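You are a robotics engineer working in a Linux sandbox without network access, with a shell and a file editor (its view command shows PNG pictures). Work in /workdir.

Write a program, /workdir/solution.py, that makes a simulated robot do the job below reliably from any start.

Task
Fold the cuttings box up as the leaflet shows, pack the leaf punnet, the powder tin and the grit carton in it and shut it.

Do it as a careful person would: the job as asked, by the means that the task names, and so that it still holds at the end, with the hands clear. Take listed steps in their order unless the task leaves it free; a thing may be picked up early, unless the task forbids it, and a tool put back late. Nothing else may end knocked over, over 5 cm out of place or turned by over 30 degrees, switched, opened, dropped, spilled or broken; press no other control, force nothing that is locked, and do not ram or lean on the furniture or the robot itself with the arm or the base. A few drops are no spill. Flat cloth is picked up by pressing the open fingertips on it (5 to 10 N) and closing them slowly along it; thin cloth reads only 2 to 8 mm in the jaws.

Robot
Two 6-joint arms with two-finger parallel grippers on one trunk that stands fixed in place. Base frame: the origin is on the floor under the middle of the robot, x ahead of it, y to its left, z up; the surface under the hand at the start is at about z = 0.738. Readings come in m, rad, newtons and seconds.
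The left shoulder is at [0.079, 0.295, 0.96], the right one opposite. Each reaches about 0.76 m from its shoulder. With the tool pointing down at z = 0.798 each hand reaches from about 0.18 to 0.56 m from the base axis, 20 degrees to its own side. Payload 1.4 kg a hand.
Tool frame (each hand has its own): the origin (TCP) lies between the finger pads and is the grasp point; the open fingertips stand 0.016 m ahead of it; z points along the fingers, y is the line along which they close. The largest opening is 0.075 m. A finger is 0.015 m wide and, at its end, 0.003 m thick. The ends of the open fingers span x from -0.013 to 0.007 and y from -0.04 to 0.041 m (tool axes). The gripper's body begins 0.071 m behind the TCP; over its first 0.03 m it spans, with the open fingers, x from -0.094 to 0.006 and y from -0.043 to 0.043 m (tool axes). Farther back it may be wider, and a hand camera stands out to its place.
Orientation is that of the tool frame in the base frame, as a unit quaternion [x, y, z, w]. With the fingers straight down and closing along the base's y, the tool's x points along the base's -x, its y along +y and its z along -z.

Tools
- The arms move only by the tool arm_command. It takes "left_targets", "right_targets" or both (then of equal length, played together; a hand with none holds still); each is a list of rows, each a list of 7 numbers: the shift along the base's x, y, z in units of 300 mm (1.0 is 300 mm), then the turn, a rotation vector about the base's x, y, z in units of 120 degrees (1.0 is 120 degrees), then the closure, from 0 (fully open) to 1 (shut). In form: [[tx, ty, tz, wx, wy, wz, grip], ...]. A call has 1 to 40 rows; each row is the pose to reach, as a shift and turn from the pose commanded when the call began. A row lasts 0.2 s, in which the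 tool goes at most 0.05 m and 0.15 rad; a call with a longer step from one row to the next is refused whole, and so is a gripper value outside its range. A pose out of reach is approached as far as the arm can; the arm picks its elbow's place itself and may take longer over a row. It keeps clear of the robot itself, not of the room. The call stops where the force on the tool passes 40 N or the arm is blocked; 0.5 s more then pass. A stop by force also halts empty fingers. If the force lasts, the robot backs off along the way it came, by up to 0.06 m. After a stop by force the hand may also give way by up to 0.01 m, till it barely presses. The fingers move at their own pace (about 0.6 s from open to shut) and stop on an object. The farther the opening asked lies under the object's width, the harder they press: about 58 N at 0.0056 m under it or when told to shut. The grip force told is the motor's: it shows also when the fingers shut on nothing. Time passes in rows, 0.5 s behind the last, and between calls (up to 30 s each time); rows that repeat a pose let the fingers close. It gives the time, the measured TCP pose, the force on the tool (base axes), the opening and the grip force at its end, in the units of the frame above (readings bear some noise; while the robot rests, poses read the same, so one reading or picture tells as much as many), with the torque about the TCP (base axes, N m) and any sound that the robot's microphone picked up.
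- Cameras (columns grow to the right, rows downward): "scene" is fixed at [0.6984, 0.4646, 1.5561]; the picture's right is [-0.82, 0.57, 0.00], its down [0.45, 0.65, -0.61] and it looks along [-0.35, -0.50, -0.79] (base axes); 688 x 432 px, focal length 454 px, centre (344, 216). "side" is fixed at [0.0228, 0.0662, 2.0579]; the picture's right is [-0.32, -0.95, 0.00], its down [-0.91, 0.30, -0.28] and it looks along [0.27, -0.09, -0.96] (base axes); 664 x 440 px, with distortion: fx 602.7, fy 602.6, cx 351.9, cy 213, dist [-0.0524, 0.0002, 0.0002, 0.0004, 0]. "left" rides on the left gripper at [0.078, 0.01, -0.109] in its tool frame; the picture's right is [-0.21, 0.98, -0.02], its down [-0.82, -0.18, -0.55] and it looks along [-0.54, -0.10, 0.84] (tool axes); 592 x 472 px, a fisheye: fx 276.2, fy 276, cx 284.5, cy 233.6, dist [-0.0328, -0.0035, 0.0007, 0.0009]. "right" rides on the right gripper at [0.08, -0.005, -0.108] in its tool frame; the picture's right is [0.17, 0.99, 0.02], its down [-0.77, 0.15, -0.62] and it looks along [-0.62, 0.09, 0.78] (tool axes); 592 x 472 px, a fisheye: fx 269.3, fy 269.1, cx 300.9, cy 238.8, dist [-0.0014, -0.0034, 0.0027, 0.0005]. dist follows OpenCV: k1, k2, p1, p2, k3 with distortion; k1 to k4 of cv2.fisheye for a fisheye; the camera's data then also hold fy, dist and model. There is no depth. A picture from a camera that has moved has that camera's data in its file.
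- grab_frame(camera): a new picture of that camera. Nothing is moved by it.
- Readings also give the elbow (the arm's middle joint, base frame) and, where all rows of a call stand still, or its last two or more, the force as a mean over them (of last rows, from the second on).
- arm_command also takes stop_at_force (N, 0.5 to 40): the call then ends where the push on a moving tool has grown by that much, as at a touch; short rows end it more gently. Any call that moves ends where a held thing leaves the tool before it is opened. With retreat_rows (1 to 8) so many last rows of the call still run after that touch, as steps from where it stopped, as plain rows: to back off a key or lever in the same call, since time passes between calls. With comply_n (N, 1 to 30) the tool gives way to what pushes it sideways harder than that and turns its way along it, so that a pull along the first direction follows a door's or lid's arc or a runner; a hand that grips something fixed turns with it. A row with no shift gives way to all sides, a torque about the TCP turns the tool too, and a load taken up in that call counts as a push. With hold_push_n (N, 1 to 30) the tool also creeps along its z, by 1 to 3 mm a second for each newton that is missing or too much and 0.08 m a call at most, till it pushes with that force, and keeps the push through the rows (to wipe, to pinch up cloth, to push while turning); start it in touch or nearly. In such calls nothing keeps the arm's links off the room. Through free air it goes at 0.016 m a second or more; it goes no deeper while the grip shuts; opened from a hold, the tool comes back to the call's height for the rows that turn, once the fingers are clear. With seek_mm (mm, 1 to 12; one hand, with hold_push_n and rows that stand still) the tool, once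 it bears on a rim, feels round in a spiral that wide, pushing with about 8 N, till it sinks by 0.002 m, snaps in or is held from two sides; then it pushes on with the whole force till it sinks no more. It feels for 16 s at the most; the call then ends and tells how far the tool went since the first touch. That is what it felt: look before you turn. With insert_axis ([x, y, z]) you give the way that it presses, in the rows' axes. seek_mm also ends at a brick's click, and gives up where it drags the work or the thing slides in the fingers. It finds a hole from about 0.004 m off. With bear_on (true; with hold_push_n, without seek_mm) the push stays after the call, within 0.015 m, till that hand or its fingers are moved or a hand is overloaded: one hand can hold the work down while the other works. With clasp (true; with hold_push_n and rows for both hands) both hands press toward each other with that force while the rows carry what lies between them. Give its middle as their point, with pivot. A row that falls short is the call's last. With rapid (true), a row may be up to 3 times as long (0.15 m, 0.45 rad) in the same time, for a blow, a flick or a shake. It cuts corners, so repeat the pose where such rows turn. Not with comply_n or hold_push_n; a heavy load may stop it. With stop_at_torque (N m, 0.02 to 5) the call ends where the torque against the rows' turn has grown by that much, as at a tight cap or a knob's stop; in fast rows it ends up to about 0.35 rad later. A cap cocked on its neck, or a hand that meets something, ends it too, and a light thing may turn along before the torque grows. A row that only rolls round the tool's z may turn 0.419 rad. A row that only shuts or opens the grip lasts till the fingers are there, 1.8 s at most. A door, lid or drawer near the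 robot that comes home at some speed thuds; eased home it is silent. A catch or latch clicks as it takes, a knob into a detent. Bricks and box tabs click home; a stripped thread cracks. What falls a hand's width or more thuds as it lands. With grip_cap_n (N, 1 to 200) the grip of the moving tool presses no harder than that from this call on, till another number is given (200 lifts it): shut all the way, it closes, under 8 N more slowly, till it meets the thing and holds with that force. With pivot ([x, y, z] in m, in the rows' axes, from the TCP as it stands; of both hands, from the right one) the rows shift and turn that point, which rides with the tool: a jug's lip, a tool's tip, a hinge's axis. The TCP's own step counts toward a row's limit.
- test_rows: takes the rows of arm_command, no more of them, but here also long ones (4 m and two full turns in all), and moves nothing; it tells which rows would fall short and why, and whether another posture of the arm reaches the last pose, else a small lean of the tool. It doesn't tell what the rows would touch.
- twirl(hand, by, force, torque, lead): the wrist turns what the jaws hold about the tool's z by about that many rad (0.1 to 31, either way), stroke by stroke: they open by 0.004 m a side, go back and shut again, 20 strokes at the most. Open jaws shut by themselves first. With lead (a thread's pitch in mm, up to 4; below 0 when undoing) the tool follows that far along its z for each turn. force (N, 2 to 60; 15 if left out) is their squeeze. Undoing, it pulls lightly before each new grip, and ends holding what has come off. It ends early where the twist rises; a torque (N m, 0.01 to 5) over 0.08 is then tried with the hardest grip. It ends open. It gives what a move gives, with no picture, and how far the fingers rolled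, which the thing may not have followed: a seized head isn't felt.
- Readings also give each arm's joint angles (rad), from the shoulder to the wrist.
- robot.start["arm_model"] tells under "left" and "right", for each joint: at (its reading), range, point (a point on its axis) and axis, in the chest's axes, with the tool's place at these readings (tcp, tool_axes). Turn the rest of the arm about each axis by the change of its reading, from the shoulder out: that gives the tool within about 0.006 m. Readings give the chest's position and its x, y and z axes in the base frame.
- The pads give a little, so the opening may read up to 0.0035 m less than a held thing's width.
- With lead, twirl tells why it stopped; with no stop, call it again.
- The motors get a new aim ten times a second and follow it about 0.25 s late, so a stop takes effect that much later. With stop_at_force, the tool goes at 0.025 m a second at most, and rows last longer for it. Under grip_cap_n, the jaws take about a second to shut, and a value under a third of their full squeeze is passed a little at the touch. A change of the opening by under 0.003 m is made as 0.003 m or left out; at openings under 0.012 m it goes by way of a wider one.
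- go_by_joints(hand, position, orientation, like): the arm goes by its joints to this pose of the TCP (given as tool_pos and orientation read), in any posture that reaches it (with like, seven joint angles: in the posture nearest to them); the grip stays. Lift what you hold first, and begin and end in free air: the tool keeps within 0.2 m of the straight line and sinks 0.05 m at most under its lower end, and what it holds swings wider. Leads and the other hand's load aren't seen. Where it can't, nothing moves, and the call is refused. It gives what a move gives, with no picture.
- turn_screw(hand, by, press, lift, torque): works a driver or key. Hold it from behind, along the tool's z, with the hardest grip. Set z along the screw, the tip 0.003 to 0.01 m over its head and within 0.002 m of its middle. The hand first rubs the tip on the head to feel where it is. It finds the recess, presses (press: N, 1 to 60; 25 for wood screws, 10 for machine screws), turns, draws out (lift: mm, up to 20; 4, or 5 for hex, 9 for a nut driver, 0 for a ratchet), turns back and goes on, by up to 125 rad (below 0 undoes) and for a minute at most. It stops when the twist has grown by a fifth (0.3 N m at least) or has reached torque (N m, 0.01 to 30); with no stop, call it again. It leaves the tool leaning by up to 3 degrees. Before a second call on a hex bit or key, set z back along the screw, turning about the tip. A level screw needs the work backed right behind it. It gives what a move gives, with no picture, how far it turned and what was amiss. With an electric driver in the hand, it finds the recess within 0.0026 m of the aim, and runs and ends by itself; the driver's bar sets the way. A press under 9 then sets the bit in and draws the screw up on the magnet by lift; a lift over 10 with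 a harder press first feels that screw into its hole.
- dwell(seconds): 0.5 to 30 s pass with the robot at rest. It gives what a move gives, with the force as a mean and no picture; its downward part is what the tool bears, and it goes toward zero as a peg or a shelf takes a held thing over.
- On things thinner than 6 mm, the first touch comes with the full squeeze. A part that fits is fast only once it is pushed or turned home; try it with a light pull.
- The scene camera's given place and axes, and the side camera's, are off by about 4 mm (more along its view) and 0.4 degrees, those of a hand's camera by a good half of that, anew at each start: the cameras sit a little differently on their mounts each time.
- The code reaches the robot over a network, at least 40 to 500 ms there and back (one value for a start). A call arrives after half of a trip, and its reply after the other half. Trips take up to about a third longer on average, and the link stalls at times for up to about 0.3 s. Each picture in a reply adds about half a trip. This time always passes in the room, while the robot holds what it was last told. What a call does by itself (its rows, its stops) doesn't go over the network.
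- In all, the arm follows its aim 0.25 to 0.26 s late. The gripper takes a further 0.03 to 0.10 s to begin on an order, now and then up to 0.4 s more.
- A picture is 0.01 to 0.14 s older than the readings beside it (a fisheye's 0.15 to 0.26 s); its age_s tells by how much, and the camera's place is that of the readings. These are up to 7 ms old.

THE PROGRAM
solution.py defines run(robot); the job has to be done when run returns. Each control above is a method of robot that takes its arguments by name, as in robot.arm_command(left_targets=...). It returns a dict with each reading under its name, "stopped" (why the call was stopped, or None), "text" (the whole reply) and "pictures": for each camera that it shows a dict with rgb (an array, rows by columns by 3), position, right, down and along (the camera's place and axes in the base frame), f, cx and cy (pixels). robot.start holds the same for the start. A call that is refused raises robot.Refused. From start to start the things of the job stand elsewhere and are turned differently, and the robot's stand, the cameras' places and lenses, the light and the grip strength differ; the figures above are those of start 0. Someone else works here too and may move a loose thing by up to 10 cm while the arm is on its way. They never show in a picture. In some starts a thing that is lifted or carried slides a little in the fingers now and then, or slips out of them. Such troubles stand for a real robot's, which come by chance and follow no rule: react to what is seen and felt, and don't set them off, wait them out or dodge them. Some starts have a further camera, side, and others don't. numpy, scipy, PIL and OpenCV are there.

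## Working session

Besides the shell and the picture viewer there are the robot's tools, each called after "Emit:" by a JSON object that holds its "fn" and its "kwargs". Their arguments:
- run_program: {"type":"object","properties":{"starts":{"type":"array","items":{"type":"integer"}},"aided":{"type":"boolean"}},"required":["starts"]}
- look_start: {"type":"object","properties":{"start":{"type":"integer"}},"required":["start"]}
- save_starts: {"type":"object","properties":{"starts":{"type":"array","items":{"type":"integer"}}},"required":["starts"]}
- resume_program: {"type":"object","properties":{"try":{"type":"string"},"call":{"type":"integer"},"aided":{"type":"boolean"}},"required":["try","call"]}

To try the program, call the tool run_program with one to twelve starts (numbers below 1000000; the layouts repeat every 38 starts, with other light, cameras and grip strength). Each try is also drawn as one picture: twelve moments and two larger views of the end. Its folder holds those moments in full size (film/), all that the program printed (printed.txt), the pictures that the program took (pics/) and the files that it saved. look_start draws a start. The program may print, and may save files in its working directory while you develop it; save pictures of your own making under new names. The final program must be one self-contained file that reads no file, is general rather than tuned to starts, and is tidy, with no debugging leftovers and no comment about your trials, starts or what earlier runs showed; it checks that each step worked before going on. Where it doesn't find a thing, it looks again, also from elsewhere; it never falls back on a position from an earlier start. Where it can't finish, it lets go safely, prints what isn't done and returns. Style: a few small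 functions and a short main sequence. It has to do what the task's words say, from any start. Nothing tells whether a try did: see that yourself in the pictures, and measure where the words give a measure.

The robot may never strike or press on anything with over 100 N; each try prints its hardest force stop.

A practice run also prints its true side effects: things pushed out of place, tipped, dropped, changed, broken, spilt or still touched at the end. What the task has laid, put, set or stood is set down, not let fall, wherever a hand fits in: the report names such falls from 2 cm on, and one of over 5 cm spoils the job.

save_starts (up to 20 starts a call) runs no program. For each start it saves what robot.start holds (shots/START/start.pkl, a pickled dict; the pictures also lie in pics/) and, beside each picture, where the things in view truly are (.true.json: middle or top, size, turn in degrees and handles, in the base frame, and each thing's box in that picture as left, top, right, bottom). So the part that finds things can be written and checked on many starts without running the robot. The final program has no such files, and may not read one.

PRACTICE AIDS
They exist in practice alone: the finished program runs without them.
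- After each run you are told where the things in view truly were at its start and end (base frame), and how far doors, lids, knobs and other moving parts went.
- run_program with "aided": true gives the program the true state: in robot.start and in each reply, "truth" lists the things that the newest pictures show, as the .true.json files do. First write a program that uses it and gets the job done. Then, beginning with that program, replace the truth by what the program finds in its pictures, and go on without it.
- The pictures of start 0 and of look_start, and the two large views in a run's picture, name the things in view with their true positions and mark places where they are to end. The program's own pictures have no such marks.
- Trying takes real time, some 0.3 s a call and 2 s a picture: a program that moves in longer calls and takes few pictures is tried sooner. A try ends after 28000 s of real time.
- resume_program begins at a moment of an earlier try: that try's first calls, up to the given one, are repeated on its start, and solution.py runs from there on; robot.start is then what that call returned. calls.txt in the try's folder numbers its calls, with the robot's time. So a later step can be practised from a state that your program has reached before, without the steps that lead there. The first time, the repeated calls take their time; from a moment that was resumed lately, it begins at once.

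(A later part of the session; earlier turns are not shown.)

```bash
cd /workdir; cat w/p/1_geo.py w/p/2_arm.py w/p/5_move.py w/p/5z_carry.py
```

```text
"""Folds the cuttings box from its blank, packs the three things in it and shuts it.

Lengths are in mm, forces in N, joint angles in rad and all other angles in degrees. The room frame is the
robot's base frame with z = 0 on the table. The box frame has its origin under the middle of the box's floor,
y toward the lid and x toward the robot; it is left-handed where the lid lies to the robot's left.
"""
import re
from collections import namedtuple
from contextlib import suppress

import cv2
import numpy as np
from numpy.linalg import inv, norm
from scipy.optimize import least_squares, lsq_linear
from scipy.spatial.transform import Rotation

X, Y, Z = np.eye(3)
ROOM = np.eye(4)


class Failed(Exception):
    """A step could not be done."""


# ---------------------------------------------------------------- geometry

def unit(v):
    return v / (norm(v, axis=-1, keepdims=True) + 1e-12)


def rotation(vector):
    return cv2.Rodrigues(np.asarray(vector, float))[0]


def turn(axis, degrees):
    return rotation(axis * np.radians(degrees))


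def pose(place=(0, 0, 0), axes=np.eye(3)):
    result = np.eye(4)
    result[:3, :3], result[:3, 3] = axes, place
    return result


def flat_pose(x, y, yaw):
    return pose((x, y, 0), turn(Z, yaw))


def apply(frame, points):
    return np.asarray(points) @ frame[:3, :3].T + frame[:3, 3]


def gap(a, b):
    """The shift and the rotation vector that lead from pose a to pose b."""
    return np.r_[b[:3, 3] - a[:3, 3], Rotation.from_matrix(b[:3, :3] @ a[:3, :3].T).as_rotvec()]


def moved(a, by):
    return pose(a[:3, 3] + by[:3], rotation(by[3:]) @ a[:3, :3])


def aim(roll, tilt=0, heading=90):
    """Tool axes: fingers down, the hand's back toward roll, then the fingers leant by tilt toward heading."""
    return turn(turn(Z, heading) @ -Y, tilt) @ turn(Z, roll) @ np.diag([-1., 1, -1])


def nearest(angle, to, period=180):
    return (angle - to + period / 2) % period - period / 2 + to


# ---------------------------------------------------------------- the box

Panel = namedtuple('Panel', 'parent crease axis outline')


def whole(half):
    return half + [(-x, y) for x, y in half[::-1]]


def side_panels(s):
    """The panels on the near (s = 1) or the far (s = -1) side."""
    def outline(*corners):
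        return [(s * x, y) for x, y in corners][::s]
    return {
        ('side', s): Panel('floor', 81.5 * s * X, -s * Y, outline((81.5, -66), (132.6, -66), (132.6, 66), (81.5, 66))),
        ('ear', s, -1): Panel(('side', s), -66 * Y, -X,
                              outline((84.5, -125.6), (120.5, -125.6), (130.5, -107), (130.5, -66), (84.5, -66))),
        ('ear', s, 1): Panel(('side', s), 66 * Y, X,
                             outline((84.5, 66), (130.5, 66), (130.5, 105), (120.5, 124), (84.5, 124))),
        ('wing', s): Panel('lid', 77 * s * X, -s * Y,
                           outline((77, 125), (94, 133), (104, 145), (120, 173), (120, 225), (77, 241)))}


PANELS = {
    'floor': Panel(None, 0 * Y, X, whole([(81.5, -69), (81.5, 69)])),
    'front': Panel('floor', -69 * Y, -X, whole([(83, -120.2), (83, -69)])),
    'top': Panel('front', -120.2 * Y, -X, whole([(79, -127), (79, -120.2)])),
    'inner': Panel('top', -127 * Y, -X,
                   whole([(28, -175.6), (30, -178.7), (60, -178.7), (62, -175.6), (75.5, -175.6), (79, -127)])),
    'back': Panel('floor', 69 * Y, X, whole([(81.5, 69), (81.5, 120)])),
    'lid': Panel('back', 120 * Y, X, whole([(77, 120), (77, 248)])),
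    'flap': Panel('lid', 248 * Y, X, whole([(72, 248), (60.5, 291)])),
    **side_panels(1), **side_panels(-1)}
HALF_CARD = 1.5
PLACE = ('x', 'y', 'yaw')


def flat_box(x, y, yaw):
    """A box is a dict of its place and of the angle of each crease."""
    return {'x': x, 'y': y, 'yaw': yaw, **dict.fromkeys(PANELS, 0)}


def box_frame(box):
    frame = flat_pose(box['x'], box['y'], box['yaw'])
    return frame @ np.diag([1 if frame[0, 0] < 0 else -1, 1, 1, 1])


def panel_frames(box):
    frames = {None: box_frame(box) @ pose(HALF_CARD * Z)}
    for name, (parent, crease, axis, _) in PANELS.items():
        axes = turn(axis, box[name])
        frames[name] = frames[parent] @ pose(crease - axes @ crease, axes)
    return [frames[name] for name in PANELS]


def rim(outline, spacing=4):
    """Points along an outline, each with its outward direction."""
    corners = np.c_[outline, np.zeros(len(outline))]
    return np.array([(a + t * (b - a), np.cross(unit(b - a), Z)) for a, b in zip(corners, np.roll(corners, -1, 0))
                     for t in np.linspace(0, 1, 2 * int(1 + norm(b - a) / spacing), endpoint=False)[1::2]])


RIMS = [rim(panel.outline) for panel in PANELS.values()]
RIM_ENDS = np.cumsum([len(r) for r in RIMS])[:-1]


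def box_edges(box):
    """For points on all panels' edges: their place, the way out of the panel, and the panel's normal."""
    return np.concatenate([(apply(f, r[:, 0]), r[:, 1] @ f[:3, :3].T, np.tile(f[:3, 2], (len(r), 1)))
                           for f, r in zip(panel_frames(box), RIMS)], axis=1)


# ---------------------------------------------------------------- the arms

JOINTS = [0, 1, 3, 4, 5, 6]
TIP = np.array([-0.5, 0, 15.8])
GIVE = 1 / np.array([80, 80, 80, 10, 10, 10])
FRICTION = np.array([2.8, 6, 5, 2.5, 2.5, 2.5]) / 1000
WRIST_LAG = np.array([0, 0, 0, .09, .09, .09])
JOINT_MARGIN = np.array([.03, .03, .35, .03, .03, .03])
LINK_WEIGHTS = np.array([12.8, 8.8, 4.4, 3.4, 5.9])
TABLE_GUESS, MOST_TRIM = 738, .18
# An arm's errors, as they are in the mean and how much they vary: joint zeros, sag per N m, its foot, its camera.
USUAL_ERRORS = np.array([[0, 0, .007, 0, 0, 0], [0, .0012, .0005, .011, .016, 0], [0, 0, 0, 0, -.02, 0], [0] * 6])
ERROR_SIZES = np.array([[.01, .01, .012, .045, .045, .045], [.0001, .0005, .0005, .004, .007, .001],
                        [1.5, 1.5, 12, .008, .008, .004], [2.3, 2.3, 2.5, .004, .004, .004]])


class Arm:
    """The kinematics of one arm, with the errors that part its readings from its true pose."""

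    def __init__(self, start, name):
        model, chest = start['arm_model'][name], np.array(start['chest position'])
        self.name, self.side = name, 1 if name == 'left' else -1
        self.zero, self.range = np.array(model['at'])[JOINTS], np.array(model['range'])[JOINTS].T
        self.points = 1000 * (np.array(model['point'])[JOINTS] + chest)
        self.axes = unit(np.array(model['axis'])[JOINTS])
        self.home = pose(1000 * (model['tcp'] + chest), Rotation.from_matrix(model['tool_axes']).as_matrix().T)
        self.note(start)
        self.middle, self.sliding = self.reach(pose(self.points[0] + 270 * X, aim(0)), self.q, 0), np.zeros(6)
        self.sent, self.in_step = self.read, True
        self.assume(USUAL_ERRORS)
        self.restart()

    def assume(self, errors):
        """Sets the errors, and the trim by which the readings still give the tool's place in the middle posture."""
        self.errors, self.trim = errors, np.zeros(6)
        self.foot = pose(self.points[0], rotation(errors[2, 3:])) @ pose(-self.points[0])
        self.trim[:3] = gap(self.tool(self.middle), self.chain(self.middle)[0])[:3]
        self.foot = pose(errors[2, :3] - TABLE_GUESS * Z) @ self.foot

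    def note(self, reply):
        self.read = pose(1000 * np.array(reply[self.name + '_tool_pos']),
                         Rotation.from_quat(reply[self.name + '_orientation']).as_matrix())
        self.q = self.reach(self.read, np.array(reply[self.name + '_joint angles'])[JOINTS], margin=-.2)
        self.width = 1000 * reply[self.name + '_width']

    def restart(self):
        """Takes the measured state as the commanded one."""
        self.q_goal, self.goal = self.q, self.tip()
        self.push, self.opening, self.last_row = np.zeros(3), self.width, (self.q, 0, self.width)

    def chain(self, q):
        """The tool's pose, and a point and the axis of each joint."""
        frame, points, axes = np.eye(4), [], []
        for point, axis, angle in zip(self.points, self.axes, q - self.zero):
            points.append(apply(frame, point))
            axes.append(frame[:3, :3] @ axis)
            spin = rotation(axis * angle)
            frame = frame @ pose(point - spin @ point, spin)
        return frame @ self.home, np.array(points), np.array(axes)

    def jacobian(self, q, at=0 * Z):
        tool, points, axes = self.chain(q)
        return np.c_[np.cross(axes, apply(tool, at) - points), axes].T

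    def load(self, q):
        """The torque of the arm's own weight on each joint, in N m."""
        tool, points, axes = self.chain(q)
        centres = np.r_[(points[1:4] + points[2:5]) / 2, [points[5], apply(tool, (-44, 0, -90))]]
        levers = np.cross(axes[:, None], centres - points[:, None])[..., 2]
        return -np.triu(levers, -1) @ LINK_WEIGHTS / 1000

    def bend(self, q):
        """How far the joints truly stand from their readings."""
        trim = np.linalg.solve(self.jacobian(q), self.trim)
        return self.errors[0] + self.errors[1] * self.load(q) + trim / max(1, abs(trim).max() / MOST_TRIM)

    def tool(self, q):
        return self.foot @ self.chain(q + self.bend(q))[0]

    def tip(self):
        return self.tool(self.q) @ pose(TIP)

    def reach(self, goal, q, margin, bend=0):
        """Joint angles for a pose; near the joints' limits the tool leans rather than missing its place."""
        low, high = self.range[0] + margin - np.minimum(bend, 0), self.range[1] - margin - np.maximum(bend, 0)
        q, weight = np.clip(q, low, high), np.diag([1, 1, 1, 16, 16, 16])
        for _ in range(30):
            bounds = np.maximum(low - q, -.3) - 1e-9, np.minimum(high - q, .3) + 1e-9
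            miss = gap(self.chain(q + bend)[0], goal)
            change = lsq_linear(weight @ self.jacobian(q + bend), weight @ miss, bounds, 'bvls').x
            q = q + change
            if abs(change).max() < 1e-4:
                break
        return q

    def solve(self, tip, q):
        return self.reach(inv(self.foot) @ tip @ pose(-TIP), q, JOINT_MARGIN, self.bend(q))

    def row(self, goal, push, at):
        """The joint aims that bring the soft arm to goal and press there, their change, and the opening."""
        q = self.solve(goal, self.q_goal)
        change = q - self.q_goal
        self.goal, self.q_goal, self.push = goal, q, push
        self.sliding = np.clip(self.sliding + change / .002, -1, 1)
        torque = push @ self.foot[:3, :3] @ self.jacobian(q + self.bend(q), TIP + at)[:3] / 1000
        aims = q + torque * (GIVE + self.errors[1]) + FRICTION * self.sliding
        self.last_row = aims, 0, self.opening
        return aims, change, self.opening

    def eased(self, rows):
        """The rows, after some more that lead gently from the present posture to the first of them."""
        return [(q, 0, rows[0][2]) for q in np.linspace(self.q, rows[0][0], 6)] + rows

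    def targets(self, rows):
        """Turns rows into those of arm_command, leading the wrist by its lag."""
        first, result = self.sent, []
        for i, (q, change, opening) in enumerate(rows):
            if i + 1 < len(rows):
                q = q + WRIST_LAG * (change + rows[i + 1][1]) / .4
            self.sent = self.chain(self.reach(self.chain(q)[0], q, .012))[0]
            result.append([*gap(first, self.sent) / np.repeat([300, np.radians(120)], 3),
                           np.clip(1 - opening / 75, 0, 1)])
        return np.array(result)


# ---------------------------------------------------------------- moving and looking

# A pose on a hand's way: the tool's point `at` (from the shut fingertips) is at `place` and presses with `push`.
Way = namedtuple('Way', 'place axes opening push at seconds', defaults=(None, 0 * Z, 0 * Z, 0))
ROW_TIME, MOST_ROWS = .2, 40


class Stopped(Failed):
    """A move was cut short."""


def stay(way, seconds):
    return way._replace(seconds=seconds)


def expect_height(arm, lowest, highest):
    """Stops where the fingers have sunk or are held up too far, since the card is then not as it should be."""
    if not lowest < arm.tip()[2, 3] - arm.goal[2, 3] < highest:
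        raise Stopped('the card did not give as it should')


class Job:
    """The robot and what it knows of the box and the things. `fore` is the arm at the box's front."""

    def __init__(self, robot):
        self.robot, self.arms = robot, [Arm(robot.start, name) for name in ('left', 'right')]
        self.box, self.things, self.series, self.clicks = flat_box(380, 45, 180), {}, [], 0

    @property
    def frame(self):
        return box_frame(self.box)

    @property
    def fore(self):
        return self.arms[int(self.frame[1, 1] > 0)]

    @property
    def rear(self):
        return self.arms[int(self.frame[1, 1] <= 0)]

    def go(self, arm, *ways, **options):
        self.move({arm: ways}, **options)

    def both(self, *pairs, **options):
        self.move(dict(zip((self.fore, self.rear), zip(*pairs))), **options)

    def move(self, paths, frame=None, speed=120, spin=35, **options):
        """Leads arms together through their ways, which are in the box frame unless another is given."""
        frame = self.frame if frame is None else frame
        mirror = np.diag([1, np.sign(np.linalg.det(frame)), 1, 1])
        rows = {arm: [] for arm in paths}
        for ways in zip(*paths.values()):
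            legs, times = [], [ROW_TIME]
            for arm, way in zip(paths, ways):
                at, push = apply(mirror, way.at), frame[:3, :3] @ way.push
                first = arm.goal @ pose(at)
                change = gap(first, frame @ pose(way.place, way.axes) @ mirror)
                legs.append((arm, at, first, change, arm.push, push))
                times += [way.seconds, norm(change[:3]) / speed, np.degrees(norm(change[3:])) / spin,
                          norm(push - arm.push) / 20]
                if way.opening not in (None, arm.opening):
                    times.append(.4 + abs(way.opening - arm.opening) / 45)
                    arm.opening = way.opening
            count = int(np.ceil(max(times) / ROW_TIME - 1e-6))
            for arm, at, first, change, before, push in legs:
                rows[arm] += [arm.row(moved(first, t * change) @ pose(-at), before + t * (push - before), at)
                              for t in np.arange(1, count + 1) / count]
        self.play(rows, options)

    def play(self, rows, options):
        for i in range(0, max(map(len, rows.values())), MOST_ROWS):
            self.send({arm: rows[arm][i:i + MOST_ROWS] for arm in rows}, options)

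    def send(self, rows, options):
        """Plays rows. Where card merely leaves the jaws the robot stops too; then both arms go on as they were."""
        targets = {arm.name + '_targets': arm.targets(rows[arm]) for arm in rows}
        strides = [norm(np.diff(t[:, :6], axis=0, prepend=0).reshape(-1, 2, 3), axis=2) for t in targets.values()]
        reply = self.robot.arm_command(**{name: t.tolist() for name, t in targets.items()},
                                       rapid=bool(np.any(np.concatenate(strides) > (.16, .069))), **options)
        self.clicks += reply['text'].count('click')
        for arm in self.arms:
            arm.note(reply)
        why = reply['stopped']
        lost = [arm for arm in self.arms if why or f'{arm.name} hand out of reach' in reply['text']]
        for arm in lost:
            arm.sent, arm.in_step = arm.read, False
        if why and 'left the tool' in why:
            done = int(re.search(r'\d+', why + ' 1').group()) - 1
            rest = {arm: rows[arm][done:] + rows[arm][-1:] for arm in rows}
            count = max(map(len, rest.values()))
            self.play({arm: arm.eased(rest.get(arm, [arm.last_row] * count)) for arm in self.arms}, {})
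        elif lost:
            for arm in lost:
                arm.restart()
            raise Stopped(why or 'a pose was out of reach')

    def settle(self, arm):
        """A stop leaves the commanded pose unknown; in free air this sets it anew."""
        with suppress(self.robot.Refused):
            reply = self.robot.go_by_joints(hand=arm.name, position=(arm.sent[:3, 3] / 1000).tolist(),
                                            orientation=Rotation.from_matrix(arm.sent[:3, :3]).as_quat().tolist(),
                                            like=np.insert(arm.q, 2, 0).tolist())
            arm.note(reply)
            arm.in_step = not reply['stopped']

    def rise(self, *arms, height=80, loosen=0):
        """Takes the push off these hands, opens them by `loosen`, and lifts them straight up."""
        paths = {}
        for arm in arms:
            place, axes = arm.goal[:3, 3], arm.goal[:3, :3]
            paths[arm] = (Way(place, axes), Way(place, axes, min(75, arm.width + loosen) if loosen else None),
                          Way((*place[:2], max(height, place[2])), axes))
        self.move(paths, ROOM)
        for arm in arms:
            if not arm.in_step:
                self.settle(arm)

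    def park(self, *arms):
        self.rise(*arms)
        self.move({arm: [Way((0, -210, 130), aim(150)) if arm is self.fore else Way((0, 310, 130), aim(210))]
                   for arm in arms}, speed=200)

    def spread_arms(self):
        self.rise(*self.arms)
        self.move({arm: [Way((360, 320 * arm.side, 130), aim(-20 * arm.side))] for arm in self.arms}, ROOM, speed=200)

    def see(self, ways, frame=None):
        self.move({arm: (way, stay(way, .6)) for arm, way in ways.items()}, frame, speed=180)
        return [View(self.robot.grab_frame(camera=arm.name)['pictures'][arm.name], arm) for arm in ways]

    def see_box(self, height=130, aslant=False):
        self.rise(*self.arms, height=height - 30)
        rear = Way((0, 280, height - 70), aim(180, -40), 0) if aslant else Way((0, 225, height), aim(270), 0)
        return self.see({self.fore: Way((0, -75, height), aim(90), 0), self.rear: rear})

    def look(self, hoped, height=130):
        """Sees where the box is and how far the creases in `hoped` are folded, then parks both hands."""
        for extra in (0, 60):
            seen = make_out({**self.box, **hoped}, self.see_box(height + extra, aslant='lid' in hoped), [*hoped])
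            if seen:
                self.box.update(seen)
                return self.park(*self.arms)
        raise Failed('the box cannot be made out')

    def until(self, done, act, hoped, what, height=130):
        """Acts and looks until done() holds."""
        for _ in range(8):
            try:
                act()
            except Stopped:
                self.rise(*self.arms, height=height, loosen=10)
            self.look(hoped, height)
            if done():
                return
        raise Failed(what)


# ---------------------------------------------------------------- carrying things

def bearing(arm, place):
    return np.degrees(np.arctan2(*(place - arm.points[0])[1::-1]))


def stretch(arm, place):
    return norm((place - arm.points[0])[..., :2], axis=-1)


def grasp_for(job, kind):
    """The arm that is nearer to a thing, and its tool axes for taking it across its width."""
    place, heading = job.things[kind][:2]
    arm = job.arms[int(place[1] < 0)]
    roll = bearing(arm, place) if kind == TIN else nearest(heading, bearing(arm, place))
    return arm, aim(roll, np.clip((290 - place[0]) / 4, 0, 16), 180)


def try_pick(job, kind, shift):
    """Looks at a thing from above and grips it; returns the arm, or None if it lay elsewhere or was missed."""
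    before = job.things[kind]
    arm, axes = grasp_for(job, kind)
    job.spread_arms()
    job.go(arm, Way(before.place + 100 * Z, axes, 75), frame=ROOM, speed=180, grip_cap_n=200)
    thing = find_things(job, job.see({arm: Way(before.place + 70 * Z, axes)}, ROOM)).get(kind)
    job.things[kind] = thing or find_things(job, survey(job, shift)).get(kind, before)
    if thing is None or norm(thing.place - before.place) > 20:
        return None
    axes = axes @ turn(Z, 0 if kind == TIN else nearest(before.heading - thing.heading, 0))
    job.go(arm, Way(thing.place + 45 * Z, axes, min(75, thing.width + 22)), Way(thing.place + 7 * Z, axes),
           frame=ROOM, speed=50)
    job.go(arm, Way(thing.place + 7 * Z, axes, 0, seconds=2.5), frame=ROOM, grip_cap_n=8)
    if abs(arm.width - thing.width) < 12 and arm.tip()[2, 3] < 14:
        return arm
    job.rise(arm, loosen=20)
    return None


def pick(job, kind):
    for attempt in range(8):
        with suppress(Stopped):
            if arm := try_pick(job, kind, 25 * (attempt % 3)):
                return arm
    raise Failed(f'the {NAMES[kind]} could not be picked up')


def set_down(job, arm, place, axes, frame=None):
    """Lowers what a hand holds and lets go of it; tells whether it came down all the way."""
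    job.go(arm, Way(place + 22 * Z, axes), frame=frame)
    job.go(arm, Way(place, axes), Way(place, axes, None, -.7 * Z, seconds=.6), frame=frame, speed=25)
    if arm.tip()[2, 3] > place[2] + 9:
        return False
    job.go(arm, Way(place, axes, arm.width + 7, seconds=1.2), Way(place + 50 * Z, axes), frame=frame, speed=60)
    return True


def set_aside(job, kind, spots):
    """Moves a thing low over the table to the free spot of the arm that takes it."""
    for _ in range(8):
        arm = pick(job, kind)
        held, width, spot = arm.tip(), arm.width, spots[arm]
        place, swivel = held[:3, 3], bearing(arm, spot) - bearing(arm, held[:3, 3])
        end, axes = spot + place[2] * Z, turn(Z, swivel) @ held[:3, :3]
        with suppress(Stopped):
            job.go(arm, Way(place + 38 * Z, held[:3, :3]), Way(end + 38 * Z, axes), frame=ROOM, speed=100)
        if arm.width > width - 8:
            set_down(job, arm, end, axes, ROOM)
            job.rise(arm, loosen=10)
            job.things[kind] = job.things[kind]._replace(place=spot, heading=job.things[kind].heading + swivel)
            return
    raise Failed(f'the {NAMES[kind]} could not be set aside')
```

```bash
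cd /workdir; cat w/p/6_ready.py w/p/7_fold.py
```

```text
# ---------------------------------------------------------------- getting ready

# A notch in the blank's outline at its front and one across from it at its back, each with the way out of it.
NOTCHES = np.array([[(84, -129, 0), (.7, -.7, 0)], [(-98, 130, 0), (-.9, .43, 0)]])


def between(box, target, part):
    return flat_box(*(box[name] + part * (target[name] - box[name]) for name in PLACE))


def survey(job, shift=0):
    """Pictures of the whole work area."""
    job.rise(*job.arms, height=120)
    return [view for x, y, tilt in ((330, 150, 0), (420, 150, 20), (420, 360, 20), (330, 360, 0))
            for view in job.see({arm: Way((x + shift / 2, arm.side * (y + shift), 200), aim(0, tilt, 0), 0)
                                 for arm in job.arms}, ROOM)]


def learn_arms(job, blank, views):
    """Finds the arms' errors and the blank's place from views of it; tells whether both hands saw enough of it."""
    sights = [s for s in (sight(view, blank) for view in views) if s]
    if any(sum(s.view.arm is arm for s in sights) < 2 for arm in job.arms):
        return False
    job.series.append((blank, sights))
    job.box = calibrate(job.arms, job.series)
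    for view in views:
        view.camera = view.expected()
    return True


def look_round(job):
    """Finds the blank and the three things; returns a map of the table."""
    for shift in (0, 50, -30):
        views = survey(job, shift)
        if learn_arms(job, find_blank(views), views):
            job.things.update(find_things(job, views))
            if len(job.things) == len(NAMES):
                return top_view(views, 0)
    raise Failed('the blank or one of the things was not found')


def work_place(job, ground):
    """Where the blank is best folded: across the robot's front, on the table and short of what stands behind."""
    band = np.isin(ground, (TABLE, CARD, CARTON, TIN)) & (table_top(ground) > 0)
    band |= norm(GRID - job.things[PUNNET].place, axis=-1) < 65
    band = cv2.morphologyEx(np.uint8(band), cv2.MORPH_CLOSE, disc(16))[:, abs(GRID[0, :, 1]) < 180].all(1)
    taken = GRID[~band, 0, 0]
    near, far = taken[taken < 400].max(initial=100), taken[taken > 480].min(initial=800)
    yaw = nearest(0, job.box['yaw'])
    return flat_box(np.clip(np.clip(378, near + 95, far - 155), 365, 412), -45 * np.cos(np.radians(yaw)), yaw)


def handy(places):
    """Whether an upright hand can take a thing there."""
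    return (places[..., 0] > 290) & (np.hypot(places[..., 0] - 60, abs(places[..., 1]) - 300) < 450)


def make_room(job, ground, target):
    """Sets aside the things that lie in the blank's way or are awkward to reach."""
    swept = np.zeros(ground.shape, np.uint8)
    edges = np.concatenate([box_edges(between(job.box, target, part))[0] for part in (0, .5, 1)])
    cv2.fillConvexPoly(swept, cv2.convexHull(cells(edges)[:, ::-1].copy()), 1)
    room = clearance(swept == 0)
    for kind in sorted(NAMES, key=lambda k: -abs(job.things[k].place[1])):
        place = job.things[kind].place
        if room[tuple(cells(place))] > job.things[kind].length / 2 + 35 and handy(place):
            continue
        others = [norm(GRID - thing.place, axis=-1) - 45 for k, thing in job.things.items() if k != kind]
        ground[(norm(GRID - place, axis=-1) < 60) & (table_top(ground) > 0)] = TABLE
        table = cv2.morphologyEx(np.uint8(ground == TABLE), cv2.MORPH_CLOSE, disc(16))
        merit = np.min([clearance(table), room - 40, *others], axis=0).clip(max=60)
        merit -= 1000 * ~(handy(GRID + 15 * X) & handy(GRID - 15 * X))
        best = {arm: np.argmax(merit - norm(GRID - (380, 360 * arm.side, 0), axis=-1) / 10) for arm in job.arms}
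        set_aside(job, kind, {arm: GRID.reshape(-1, 3)[cell] for arm, cell in best.items()})


def slide_blank(job, target):
    """Moves the blank between two fingertips in opposite notches; they stand askew, so as not to wedge in a slit."""
    def spot(arm, s, part, out=0):
        notch, mouth = NOTCHES[int(arm is job.rear)] * (s, 1, 1)
        return apply(box_frame(between(job.box, target, part)), notch + out * mouth)

    def awkward(s):
        places = {arm: spot(arm, s, 0) for arm in job.arms}
        return max(200 - sum(arm.side * place[1] for arm, place in places.items()),
                   *(max(stretch(arm, place) - 510, 290 - place[0]) for arm, place in places.items()))

    def way(arm, part, out, height=0, force=0, pull=0):
        place = spot(arm, diagonal, part, out)
        roll = (1 - part) * (job.box['yaw'] - target['yaw']) - 45 * arm.side
        axes = aim(roll, np.clip(stretch(arm, place) / 5 - 80, 0, 35), bearing(arm, place))
        push = pull * unit(spot(arm, diagonal, part + .1, out) - place) - force * Z
        return Way(place + height * Z, axes, 0, push, seconds=.4)

    diagonal = min((1, -1), key=awkward)
    job.move({arm: [way(arm, 0, 15, 60), way(arm, 0, 15, 12)] for arm in job.arms}, ROOM)
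    job.move({arm: [way(arm, 0, 15), way(arm, 0, 15, 0, 1.5), way(arm, 0, -6, 0, 1.5),
                    *(way(arm, part, -6, 0, 1.5, 1) for part in np.linspace(0, 1, 7))] for arm in job.arms},
             ROOM, speed=30)
    for _ in range(3):  # The soft arms lag: lead them on by what is missing, with only a light squeeze between them.
        tips = np.array([arm.tip()[:3, 3] * (1, 1, 0) for arm in job.arms])
        goals = np.array([arm.goal[:3, 3] + (spot(arm, diagonal, 1) - tip).clip(-8, 8)
                          for arm, tip in zip(job.arms, tips)])
        leads, line = goals - tips, unit(tips[1] - tips[0])
        excess = ((leads[0] - leads[1]) @ line / 2 - 6) * line
        job.move({arm: [way(arm, 1, 0, 0, 1.5, 1)._replace(place=goal - arm.side * excess)]
                  for arm, goal in zip(job.arms, goals)}, ROOM, speed=30)
    job.move({arm: [way(arm, 1, 6, 0, 1.5), way(arm, 1, 14), way(arm, 1, 14, 15)] for arm in job.arms}, ROOM, speed=30)


def locate_blank(job):
    job.rise(*job.arms)
    views = job.see({arm: Way((400, 140 * arm.side, 170), aim(0, 8, 0), 0) for arm in job.arms}, ROOM)
    blank, fitted = fit_box(find_blank(views), views, {'x': 10, 'y': 10, 'yaw': 4})
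    if fitted > 250:
        job.box = blank
    else:
        look_round(job)


def lay_out_blank(job):
    """Brings the blank to where both hands can work on it, and there learns the arms' errors closely."""
    ground = look_round(job)
    target = work_place(job, ground)
    make_room(job, ground, target)
    for _ in range(9):
        with suppress(Stopped):
            locate_blank(job)
            job.box['yaw'] = nearest(job.box['yaw'], target['yaw'], 360)
            if all(abs(job.box[name] - target[name]) < most for name, most in zip(PLACE, (7, 12, 3))):
                break
            slide_blank(job, target)
    else:
        raise Failed('the blank could not be slid into reach')
    for _ in range(2):
        views = job.see_box()
        for arm, s, y0 in ((job.fore, 1, 0), (job.rear, -1, 130)):
            job.park(*job.arms)
            for x, y, z, roll, tilt in ((0, -110, 70, 0, 0), (-30, -110, 70, 0, 45), (-80, -90, 80, 50, 0),
                                        (-30, 40, 80, 0, 20), (-70, -30, 70, -45, 0), (-70, -60, 80, -90, 30),
                                        (70, -60, 80, -90, 30), (60, -20, 70, -90, 0)):
                views += job.see({arm: Way((x, y0 + s * y, z), aim(180 + s * roll, s * tilt))})
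        if learn_arms(job, job.box, views):
            return job.look({})
    raise Failed('the blank cannot be made out')


# ---------------------------------------------------------------- folding

def hold_down(job, arm, y, axes, force=22, z=3):
    spot = np.array([0, y, z])
    job.go(arm, Way((0, y, 90), axes, 0), Way(spot + 12 * Z, axes))
    job.go(arm, Way(spot, axes), Way(spot, axes, 0, -2 * Z, seconds=.4), Way(spot, axes, 0, -force * Z, seconds=2),
           speed=30)


def nip(job, arm, crease, out, length, axes, rocks=(14, 22)):
    """Starts a fold: one finger presses behind the crease, the other grips the panel's edge, and the hand rocks."""
    axis, finger, spot = np.cross(out, Z), np.sign(axes[:, 1] @ out), crease - 4 * out + HALF_CARD * Z

    def way(angle, span, opening, force=0, height=0, share=0, seconds=0):
        rock = turn(axis, angle)
        return Way(spot + height * Z + rock @ out * span * share, rock @ axes, opening,
                   -force * Z - .33 * max(force - 4, 0) * out, finger * span * (share - .5) * Y, seconds)

    span, wide = length + 4, length + 12
    job.go(arm, way(-3, wide, wide, height=70), way(-3, wide, wide, height=12),
           way(-3, wide, wide, height=10, seconds=.6))
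    job.go(arm, way(-3, wide, wide), way(-3, wide, wide, 2, share=.2, seconds=.4), way(-3, wide, wide, 24, share=.2),
           way(-3, span, 0, 24, share=.2, seconds=1), speed=30, grip_cap_n=13.5)
    if arm.width > span + 1:  # The outer finger has caught the table's edge: ease it up over that.
        job.go(arm, way(2, span, 0, 24, share=.2, seconds=4))
    for angle in rocks:
        if arm.width < length - 8:
            raise Stopped('the edge slipped')
        job.go(arm, way(angle, span, 0, 24, seconds=1.6), way(angle, span, 0, 24, seconds=2.6))
    job.go(arm, way(15, span, 0, 24), way(15, span, span + 8, 3, seconds=.4), way(15, span + 8, None),
           way(15, span + 8, None, height=30), way(0, span + 8, None, height=70))


def swing(job, arm, crease, out, length, axes, first, lean, angle, seconds, moment, last):
    """Lifts a started panel on one fingertip and holds it overfolded, so that it springs back to about upright."""
    axis, edge, opening = np.cross(out, Z), length * out - HALF_CARD * Z, 48
    tilt = turn(axis, -lean)
    at = (-6 * np.sign(axes[2, 0].round(2)), opening / 2 * np.sign(axes[:, 1] @ out), 0)

    def way(place, push=0 * Z):
        return Way(crease + place, tilt @ axes, opening, push, at)

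    def strain(fold):
        return np.clip((fold - max(first, 10)) / 40, 0, 1)

    def under(fold, bite=0, off=0, height=0):
        return way(turn(axis, fold) @ edge - 11 * tilt @ Z + off * out + height * Z,
                   0 * Z if off else turn(axis, fold) @ (strain(fold) * moment / length * Z - bite * out))

    def behind(fold, effort):
        lift = turn(axis, fold)
        inset, inward = (12, 0) if fold < 110 else (16, .25)
        return way(lift @ (edge - inset * out), effort * moment / (length - inset) * lift @ (Z - inward * out))

    low, middle, high, upright = np.clip((16, 35, 55, 90), first, 90 - lean)
    job.go(arm, under(low, off=12, height=70), under(low, off=12, height=10))
    job.go(arm, under(low, off=10), under(low, off=-1), stay(under(low + 1, 4.5), .6), under(middle, 4.5),
           under(high, 2), under(upright), speed=30)
    lag = gap(arm.goal, arm.tip())[:3] @ job.frame[:3, :3] @ out
    job.go(arm, under(upright)._replace(place=under(upright).place - .8 * lag * out),
           *(behind(fold, 1.1 * strain(fold)) for fold in range(100, angle - 10, 20)),
           stay(behind(angle, last), 1), stay(behind(angle, last), seconds), speed=40)
    job.go(arm, behind(.85 * angle, .5), behind(.68 * angle, .1), behind(.53 * angle, 0),
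           way(turn(axis, angle / 2) @ edge + 15 * Z + 8 * out), speed=50)
    job.rise(arm)


def raise_sides(job):
    def flat():
        return [s for s in (-1, 1) if job.box['side', s] < 74]

    def act():
        for s in flat()[::-1]:
            if job.box['side', s] < 8:
                nip(job, job.fore, np.array([81.5 * s, -40, HALF_CARD]), s * X, 51, aim(90))
        job.go(job.fore, Way((-120, -50, 90), aim(90, 30)))
        hold_down(job, job.rear, 45, aim(270, -38))
        for s in flat():
            swing(job, job.fore, np.array([81.5 * s, -40, HALF_CARD]), s * X, 51, aim(90, 30), job.box['side', s],
                  lean=7 + 2 * s, angle=151, seconds=10, moment=160, last=3.3)

    ears = {('ear', s, end): -20 for s in (-1, 1) for end in (-1, 1)}
    job.until(lambda: not flat(), act, {('side', -1): 89, ('side', 1): 89, **ears}, 'the sides are not up')


def fold_ear(job, arm, s, end, seen):
    """Pinches an ear and turns it well past the right angle to which it springs back; tells whether it was held."""
    def way(fold, opening, height=30, finger=0):
        place = (81.5 * s, 66 * end, 0) + turn(Z, fold * s * end) @ (0, 46 * end, height)
        axes = aim(180 + (max(fold, 10 + 10 * s) - 90) * s * end)
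        return Way(place, axes, opening, at=finger * opening / 2 * Y)

    first = max(seen, 0)
    job.go(arm, way(seen - 28, 64, 70, -end), way(seen - 28, 64, 30, -end), way(first - 18, 64, 30, -end))
    job.go(arm, way(first + 6 + 8 * s, 0), grip_cap_n=20)
    job.go(arm, *(way(fold, 0) for fold in np.linspace(first + 23, 143, 7)), stay(way(143, 0), 6))
    held = arm.width > 1
    job.go(arm, way(120, 0), way(95, 0), way(86, 0), way(86, 16), way(86, 16, 70))
    return held


def fold_ears(job, end):
    def out():
        return [s for s in (-1, 1) if s not in turned or job.box['ear', s, end] < 60]

    def act():
        if end < 0:
            hold_down(job, job.rear, 145, aim(270, -35), 20)
        else:
            hold_down(job, job.fore, -95, aim(180, 30))
        for s in out():
            seen = job.box['ear', s, end]
            if fold_ear(job, job.fore if end < 0 else job.rear, s, end, seen if s in turned else min(seen, -20)):
                turned.add(s)

    turned = set()
    job.until(lambda: not out(), act, {('ear', -1, end): 84, ('ear', 1, end): 84}, 'the ears are not folded in')


def fold_ears_in(job):
    fold_ears(job, -1)
    fold_ears(job, 1)


def outer_finger(y, z, tilt, opening, push=(0, 0)):
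    """A way of the fore hand's finger that is farther from the lid."""
    return Way((0, y, z), aim(180, tilt), opening, (0, *push), opening / 2 * Y)


def lift_front(job):
    """Gets a finger under the inner wall, lifts the front wall by it and starts the crease at the wall's top."""
    def arc(y, z, radius, angle, tilt, moment=140, bite=0):
        lift = turn(X, -angle)[1:, 1:]
        return outer_finger(*((y, z) - radius * lift[:, 0]), tilt, 42, lift @ (bite, moment / radius))

    arm = job.fore
    job.go(arm, outer_finger(-190, 40, 36, 42), outer_finger(-190, 12, 36, 42), grip_cap_n=200)
    job.go(arm, outer_finger(-186, 4, 36, 42), outer_finger(-170, 4, 36, 42), outer_finger(-168, 5, 36, 42, (1.5, .5)),
           outer_finger(-165, 19, 36, 42, (1.5, 1)), speed=30)
    job.go(arm, *(arc(-69, HALF_CARD, radius, angle, 38, bite=bite) for radius, angle, bite in (
        (96, 25, 1), (92, 40, .5), (84, 55, 0), (76, 72, 0), (72, 86, 0), (71, 97, 0))), speed=40)
    job.go(arm, *(stay(arc(-69, 53, 22, angle, 90 - .4 * angle, 170), 1) for angle in (125, 145, 165, 185)), speed=30)
    expect_height(arm, -13, 20)
    job.go(arm, *(stay(arc(-64, 53, 22, angle, 10, 170), 1.4) for angle in (205, 225, 225, 225)), speed=30)
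    job.go(arm, arc(-66, 53, 30, 220, 10, 50), arc(-66, 53, 40, 190, 20, 0), arc(-66, 53, 50, 160, 30, 0),
           outer_finger(-50, 115, 30, 42), speed=50)


def lock_front(job):
    """One finger backs the front wall while the other folds the inner wall over the ears and presses it home."""
    def fork(angle, radius, tilt, push, wall=-70.5, shut=False):
        _, y, z = (0, -66, 54) + turn(X, -angle) @ Y * -radius
        cos, sin = np.cos(np.radians(tilt)), np.sin(np.radians(tilt))
        span = (y - wall) / cos if tilt > 0 else (y - wall) * cos + (z - 53) * sin
        return Way((0, y, z), aim(180, tilt), 0 if shut else span, (0, *push), -span / 2 * Y, 2 * shut)

    arm = job.fore
    job.go(arm, outer_finger(-160, 110, 30, 42), outer_finger(-160, 28, 60, 50), grip_cap_n=200)
    job.go(arm, outer_finger(-125, 32, 60, 50, (.3, 0)), outer_finger(-100, 36, 60, 50, (1, -.5)),
           outer_finger(-72, 35, 58, 50, (3.5, -1)), speed=35)
    job.go(arm, fork(155, 28, 44, (3.5, -2), -72), fork(175, 28, 30, (3, -3.5), -72), speed=30)
    for way in (fork(200, 31, 12, (2.5, -5), -72), fork(220, 38, -3, (1.5, -5), -72), fork(238, 45, -15, (0, -4), -72)):
        job.go(arm, way, speed=30)
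        expect_height(arm, -20, 13)
    for angle, radius, tilt, down, grip in ((250, 42, -15, 0, 15), (262, 39, -12, 0, 30), (262, 37, 0, 0, 30),
                                            (262, 37, 0, 10, 8), (262, 37, 0, 22, 18)):
        if job.clicks < 2:
            job.go(arm, fork(angle, radius, tilt, (0, -down), shut=True), speed=30, grip_cap_n=grip)
    job.go(arm, fork(262, 37, 0, (0, 0), shut=True))
    job.go(arm, stay(outer_finger(-76, 18, 0, 20), 2), outer_finger(-80, 80, 0, 28))


def fold_front(job):
    def press_top():
        job.park(job.rear)
        hold_down(job, job.fore, -64, aim(120), 24, z=55)
        job.rise(job.fore, height=110)

    def act():
        if job.box['front'] > 62:
            press_top()
            if job.clicks >= 2:
                return
        if job.box['front'] + job.box['top'] + job.box['inner'] < 7:
            nip(job, job.fore, np.array([0, -127, HALF_CARD]), -Y, 48.6, aim(180), (16, 26, 34))
        hold_down(job, job.rear, 40, aim(270, -42))
        if job.box['front'] < 35:
            lift_front(job)
        lock_front(job)
        if job.clicks:
            press_top()

    locked = {'front': 90, 'top': 87, 'inner': 93}
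    job.until(lambda: job.clicks >= 2 and job.box['front'] > 62, act, locked, 'the front wall is not locked')
    job.box.update(locked)


def raise_wings_and_flap(job):
    def flat():
        return [s for s in (-1, 1) if job.box['wing', s] < 87]

    def act():
        for s in flat()[::-1]:
            if job.box['wing', s] < 9:
                nip(job, job.rear, np.array([77 * s, 200, HALF_CARD]), s * X, 43, aim(270))
        if job.box['flap'] < 9:
            nip(job, job.rear, np.array([0, 248, HALF_CARD]), Y, 43, aim(180))
        job.go(job.rear, Way((0, 300, 100), aim(270, -36)))
        hold_down(job, job.fore, 130, aim(185, 21))
        for s in flat():
            swing(job, job.rear, np.array([77 * s, 208, HALF_CARD]), s * X, 43, aim(270, -36), job.box['wing', s],
                  lean=6 + s, angle=168, seconds=1, moment=140, last=2.2)
        if job.box['flap'] < 63:
            job.go(job.rear, Way((0, 310, 100), aim(180, -15)))
            swing(job, job.rear, np.array([0, 248, HALF_CARD]), Y, 43, aim(180), job.box['flap'],
                  lean=15, angle=125, seconds=2, moment=130, last=.85)

    job.until(lambda: not flat() and job.box['flap'] >= 63, act, {('wing', -1): 93, ('wing', 1): 93, 'flap': 77},
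              "the lid's wings and flap are not up")
```

```bash
cd /workdir; cat w/p/8_shut.py; ./sol ""; cat solution.py
```

```text
# ---------------------------------------------------------------- packing and shutting

def packing_axes(job, arm, kind):
    return aim(180 if kind == CARTON else 270 if arm is job.rear else 90)


def box_place(job, kind):
    return apply(inv(job.frame), job.things[kind].place)


def in_box(job, kind):
    return all(abs(box_place(job, kind)[:2]) < (65, 52))


def put_in(job, kind, slot):
    """Carries a thing to its slot, or back again if it does not go down there; tells whether it was set in."""
    arm = pick(job, kind)
    held, width = arm.tip(), arm.width
    place, axes, square = held[:3, 3], held[:3, :3], packing_axes(job, arm, kind)
    s = 1 if arm is job.rear else -1
    lifted, gate = Way((*place[:2], 45), axes), Way((0, 80 + 230 * s, 78), aim(180 + 30 * s))
    job.go(arm, lifted, frame=ROOM)
    with suppress(Stopped):
        job.go(arm, gate, Way(slot + 78 * Z, square))
        if arm.width < width - 8:
            return False
        if set_down(job, arm, slot + (place[2] + 2 * HALF_CARD) * Z, square):
            return True
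    job.rise(arm)
    job.go(arm, gate)
    job.go(arm, lifted, frame=ROOM)
    set_down(job, arm, place, axes, ROOM)
    return False


def set_right(job, kind, slot):
    """Grips a thing that lies in the box anew and moves it to its slot; tells whether it was set down there."""
    arm = job.fore if slot[1] < 0 else job.rear
    place, axes = box_place(job, kind), packing_axes(job, arm, kind)
    job.spread_arms()
    job.go(arm, Way(place + 80 * Z, axes, job.things[kind].width + 10), Way(place + 35 * Z, axes), grip_cap_n=200)
    job.go(arm, Way(place + 10 * Z, axes), speed=30)
    job.go(arm, Way(place + 10 * Z, axes, 0, seconds=2.5), Way(place + 20 * Z, axes), speed=30, grip_cap_n=8)
    return set_down(job, arm, slot + 10 * Z, axes)


def pack_one(job, kind, slot):
    """Packs a thing until it is seen at its slot, clear of where the lid's wings and flap come down."""
    for _ in range(8):
        done = False
        with suppress(Stopped):
            done = (set_right if in_box(job, kind) else put_in)(job, kind, slot)
        job.rise(*job.arms, loosen=8)
        job.park(*job.arms)
        before = job.things[kind]
        thing = job.things[kind] = (find_things(job, job.see({job.fore: Way((0, 40, 110), aim(90), 75)})).get(kind)
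                                    or find_things(job, survey(job)).get(kind, before))
        place, unsure = box_place(job, kind), abs(thing.length - before.length) / 2  # Glare may hide one end of it.
        if done and norm(place - slot) < 8 + unsure and place[1] - thing.width / 2 > -52:
            return
    if not in_box(job, kind):
        raise Failed(f'the {NAMES[kind]} is not packed')


def pack(job):
    end = np.sign(box_place(job, TIN)[1])
    for kind, x, y in ((PUNNET, -36, 6), (CARTON, 31, 4 - 23 * end), (TIN, 31, 4 + 29 * end)):
        pack_one(job, kind, np.array([x, y, 0]))
    job.look({})


def on_lid(angle, distance, off=1):
    """A place over the lid's outside, with the back wall upright, and the direction into the lid there."""
    axes = turn(X, 90 + angle)
    return (0, 69, 52.5) + axes @ (0, distance, -HALF_CARD - off), axes @ Z


def start_back_wall(job):
    """One hand holds the front wall while the other lifts the lid by a wing, so that it stays off the table."""
    def wall(height, opening, force=0):
        return Way((-38, -66, height), aim(180, 12, 0), opening, -force * Z)

    def wing(angle, opening=0, height=0, effort=0):
        lift = turn(X, angle)
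        return Way((75, 69, HALF_CARD + height) + lift @ (0, 130, 26), aim(270, .2 * angle - 12), opening,
                   effort * lift @ (0, .5, 1.2))

    job.go(job.fore, wall(80, 30), wall(32, 30))
    job.go(job.fore, stay(wall(32, 0), 1.6), wall(32, 0, 8), grip_cap_n=20)
    job.go(job.rear, wing(0, 26, 50), wing(0, 26))
    job.go(job.rear, stay(wing(0), 1.6), grip_cap_n=12)
    job.go(job.rear, *(wing(angle, effort=1) for angle in (15, 35, 52, 64)), stay(wing(64, effort=1), 8), speed=60)
    held = job.rear.width > 1
    job.go(job.rear, wing(50, effort=.7), wing(37), stay(wing(37, 20), 1), wing(37, 20, 40), speed=60)
    job.go(job.rear, Way((90, 300, 160), aim(220, -30)))
    job.go(job.fore, wall(32, 0), wall(32, 24), wall(70, 24))
    if not held:
        raise Stopped('the wing slipped')


def raise_back_wall(job):
    """The fore hand backs the box while the rear hand pushes the back wall upright and the lid half over."""
    def stop(force, y=-72, z=40):
        return outer_finger(y, z, 60, 0, (force, -.3 * force))

    def under(radius, angle, tilt, effort=1):
        lift = turn(X, angle)
        return Way((0, 69, HALF_CARD) + lift @ Y * radius, aim(180, -tilt), 56,
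                   effort * lift @ (0, -.7, 160 / radius), 28 * Y)

    def over(angle, tilt):
        place, inward = on_lid(angle, 42, 1.5)
        return Way(place, aim(180, -tilt), 56, 3.3 * inward, 28 * Y)

    job.go(job.fore, stop(0, -95, 65), stop(0, -85), grip_cap_n=200)
    job.go(job.rear, *(Way((0, y, z), aim(180, -65), 0) for y, z in ((302, 55), (265, 35), (218, 35))), grip_cap_n=200)
    job.both((stop(0, -80), under(150, 24, 65, 0)), (stop(1), under(95, 38, 65, .3)), speed=50)
    job.both((stop(2), under(84, 55, 63)), (stop(2), under(82, 75, 60)), speed=40)
    job.both((stop(3), over(28, 60)), speed=40)
    job.both((stop(2), over(44, 58)), (stop(1), over(57, 52)), speed=30)


def tuck_lid(job):
    """The rear hand holds the back wall while the fore hand cups the lid's end, tucks the flap in and presses."""
    def back(push, down=1, tilt=62, opening=56):
        return Way((0, 71.5, 37), aim(180, -tilt), opening, (0, -push, -down), -opening / 2 * Y)

    def cup(angle, distance, push=0, down=0, tilt=16, off=1, opening=40):
        return Way(on_lid(angle, distance, off)[0], aim(180, tilt), opening, (0, push, -down), -opening / 2 * Y)

    job.go(job.rear, back(1.5, 3.5, 46), speed=30)
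    job.go(job.fore, outer_finger(-125, 52, 60, 0), outer_finger(-115, 155, 60, 40), cup(36, 118))
    job.both((cup(45, 118), back(1.5, 3, 46)), (stay(cup(46, 118, -.3, .3), 2), back(.5)), speed=30)
    job.both((cup(47, 110, .3, .7), back(1)), (cup(53, 106, 1, 1.5), back(1.5)), speed=20)
    job.both((cup(61, 95, 3, 2.5), back(3)), speed=20)
    job.both((cup(67, 95, 2.9, 4), back(3)), speed=20)
    job.both((cup(75, 95, 2.3, 5, 12), back(2.6)), speed=20)
    expect_height(job.fore, -25, 8)
    job.both((cup(78, 95, 1.5, 5, 12), back(2.5)), (cup(79, 95, .5, 4, 8, opening=52), back(2.5)), speed=20)
    job.both((cup(80, 96, 0, 3, -12, opening=52), back(2.5)), (cup(81, 96, 0, 3, -12), back(2.5)), speed=20)
    home = cup(90, 96, 0, 8, -3)
    job.both((home, back(3, 0)), (stay(home, 12), back(3, 0)), speed=20)
    job.go(job.rear, back(0, 0, 62, 62), Way((0, 120, 110), aim(180, -50)))
    job.park(job.rear)
    job.go(job.fore, stay(cup(90, 96, tilt=-3, opening=46), 2), cup(90, 96, tilt=-3, off=40, opening=46), speed=30)


def shut(job):
    def act():
        if job.box['back'] + job.box['lid'] < 14:
            start_back_wall(job)
        raise_back_wall(job)
        tuck_lid(job)

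    job.until(lambda: job.box['back'] > 83 and job.box['back'] + job.box['lid'] > 176.8, act,
              {'lid': 92, 'back': 88, 'flap': 88}, 'the lid is not shut', height=190)
    job.spread_arms()


STEPS = (('laying out the blank', lay_out_blank), ('sides up', raise_sides), ('ears in', fold_ears_in),
         ('front wall up and locked', fold_front), ('wings and flap up', raise_wings_and_flap),
         ('packing', pack), ('back wall up and lid shut', shut))


def run(robot):
    job = Job(robot)
    for number, (_, step) in enumerate(STEPS):
        try:
            step(job)
        except (Failed, robot.Refused) as why:
            print(f'Stopped: {why}. Not done: {", ".join(name for name, _ in STEPS[number:])}.')
            with suppress(Failed, robot.Refused):
                job.rise(*job.arms, height=150, loosen=10)
            return
    print('The box is folded, packed and shut.')
import sys;sys.path.insert(0,'/workdir/w')
import dev
def run(robot): dev.run(robot,)
```

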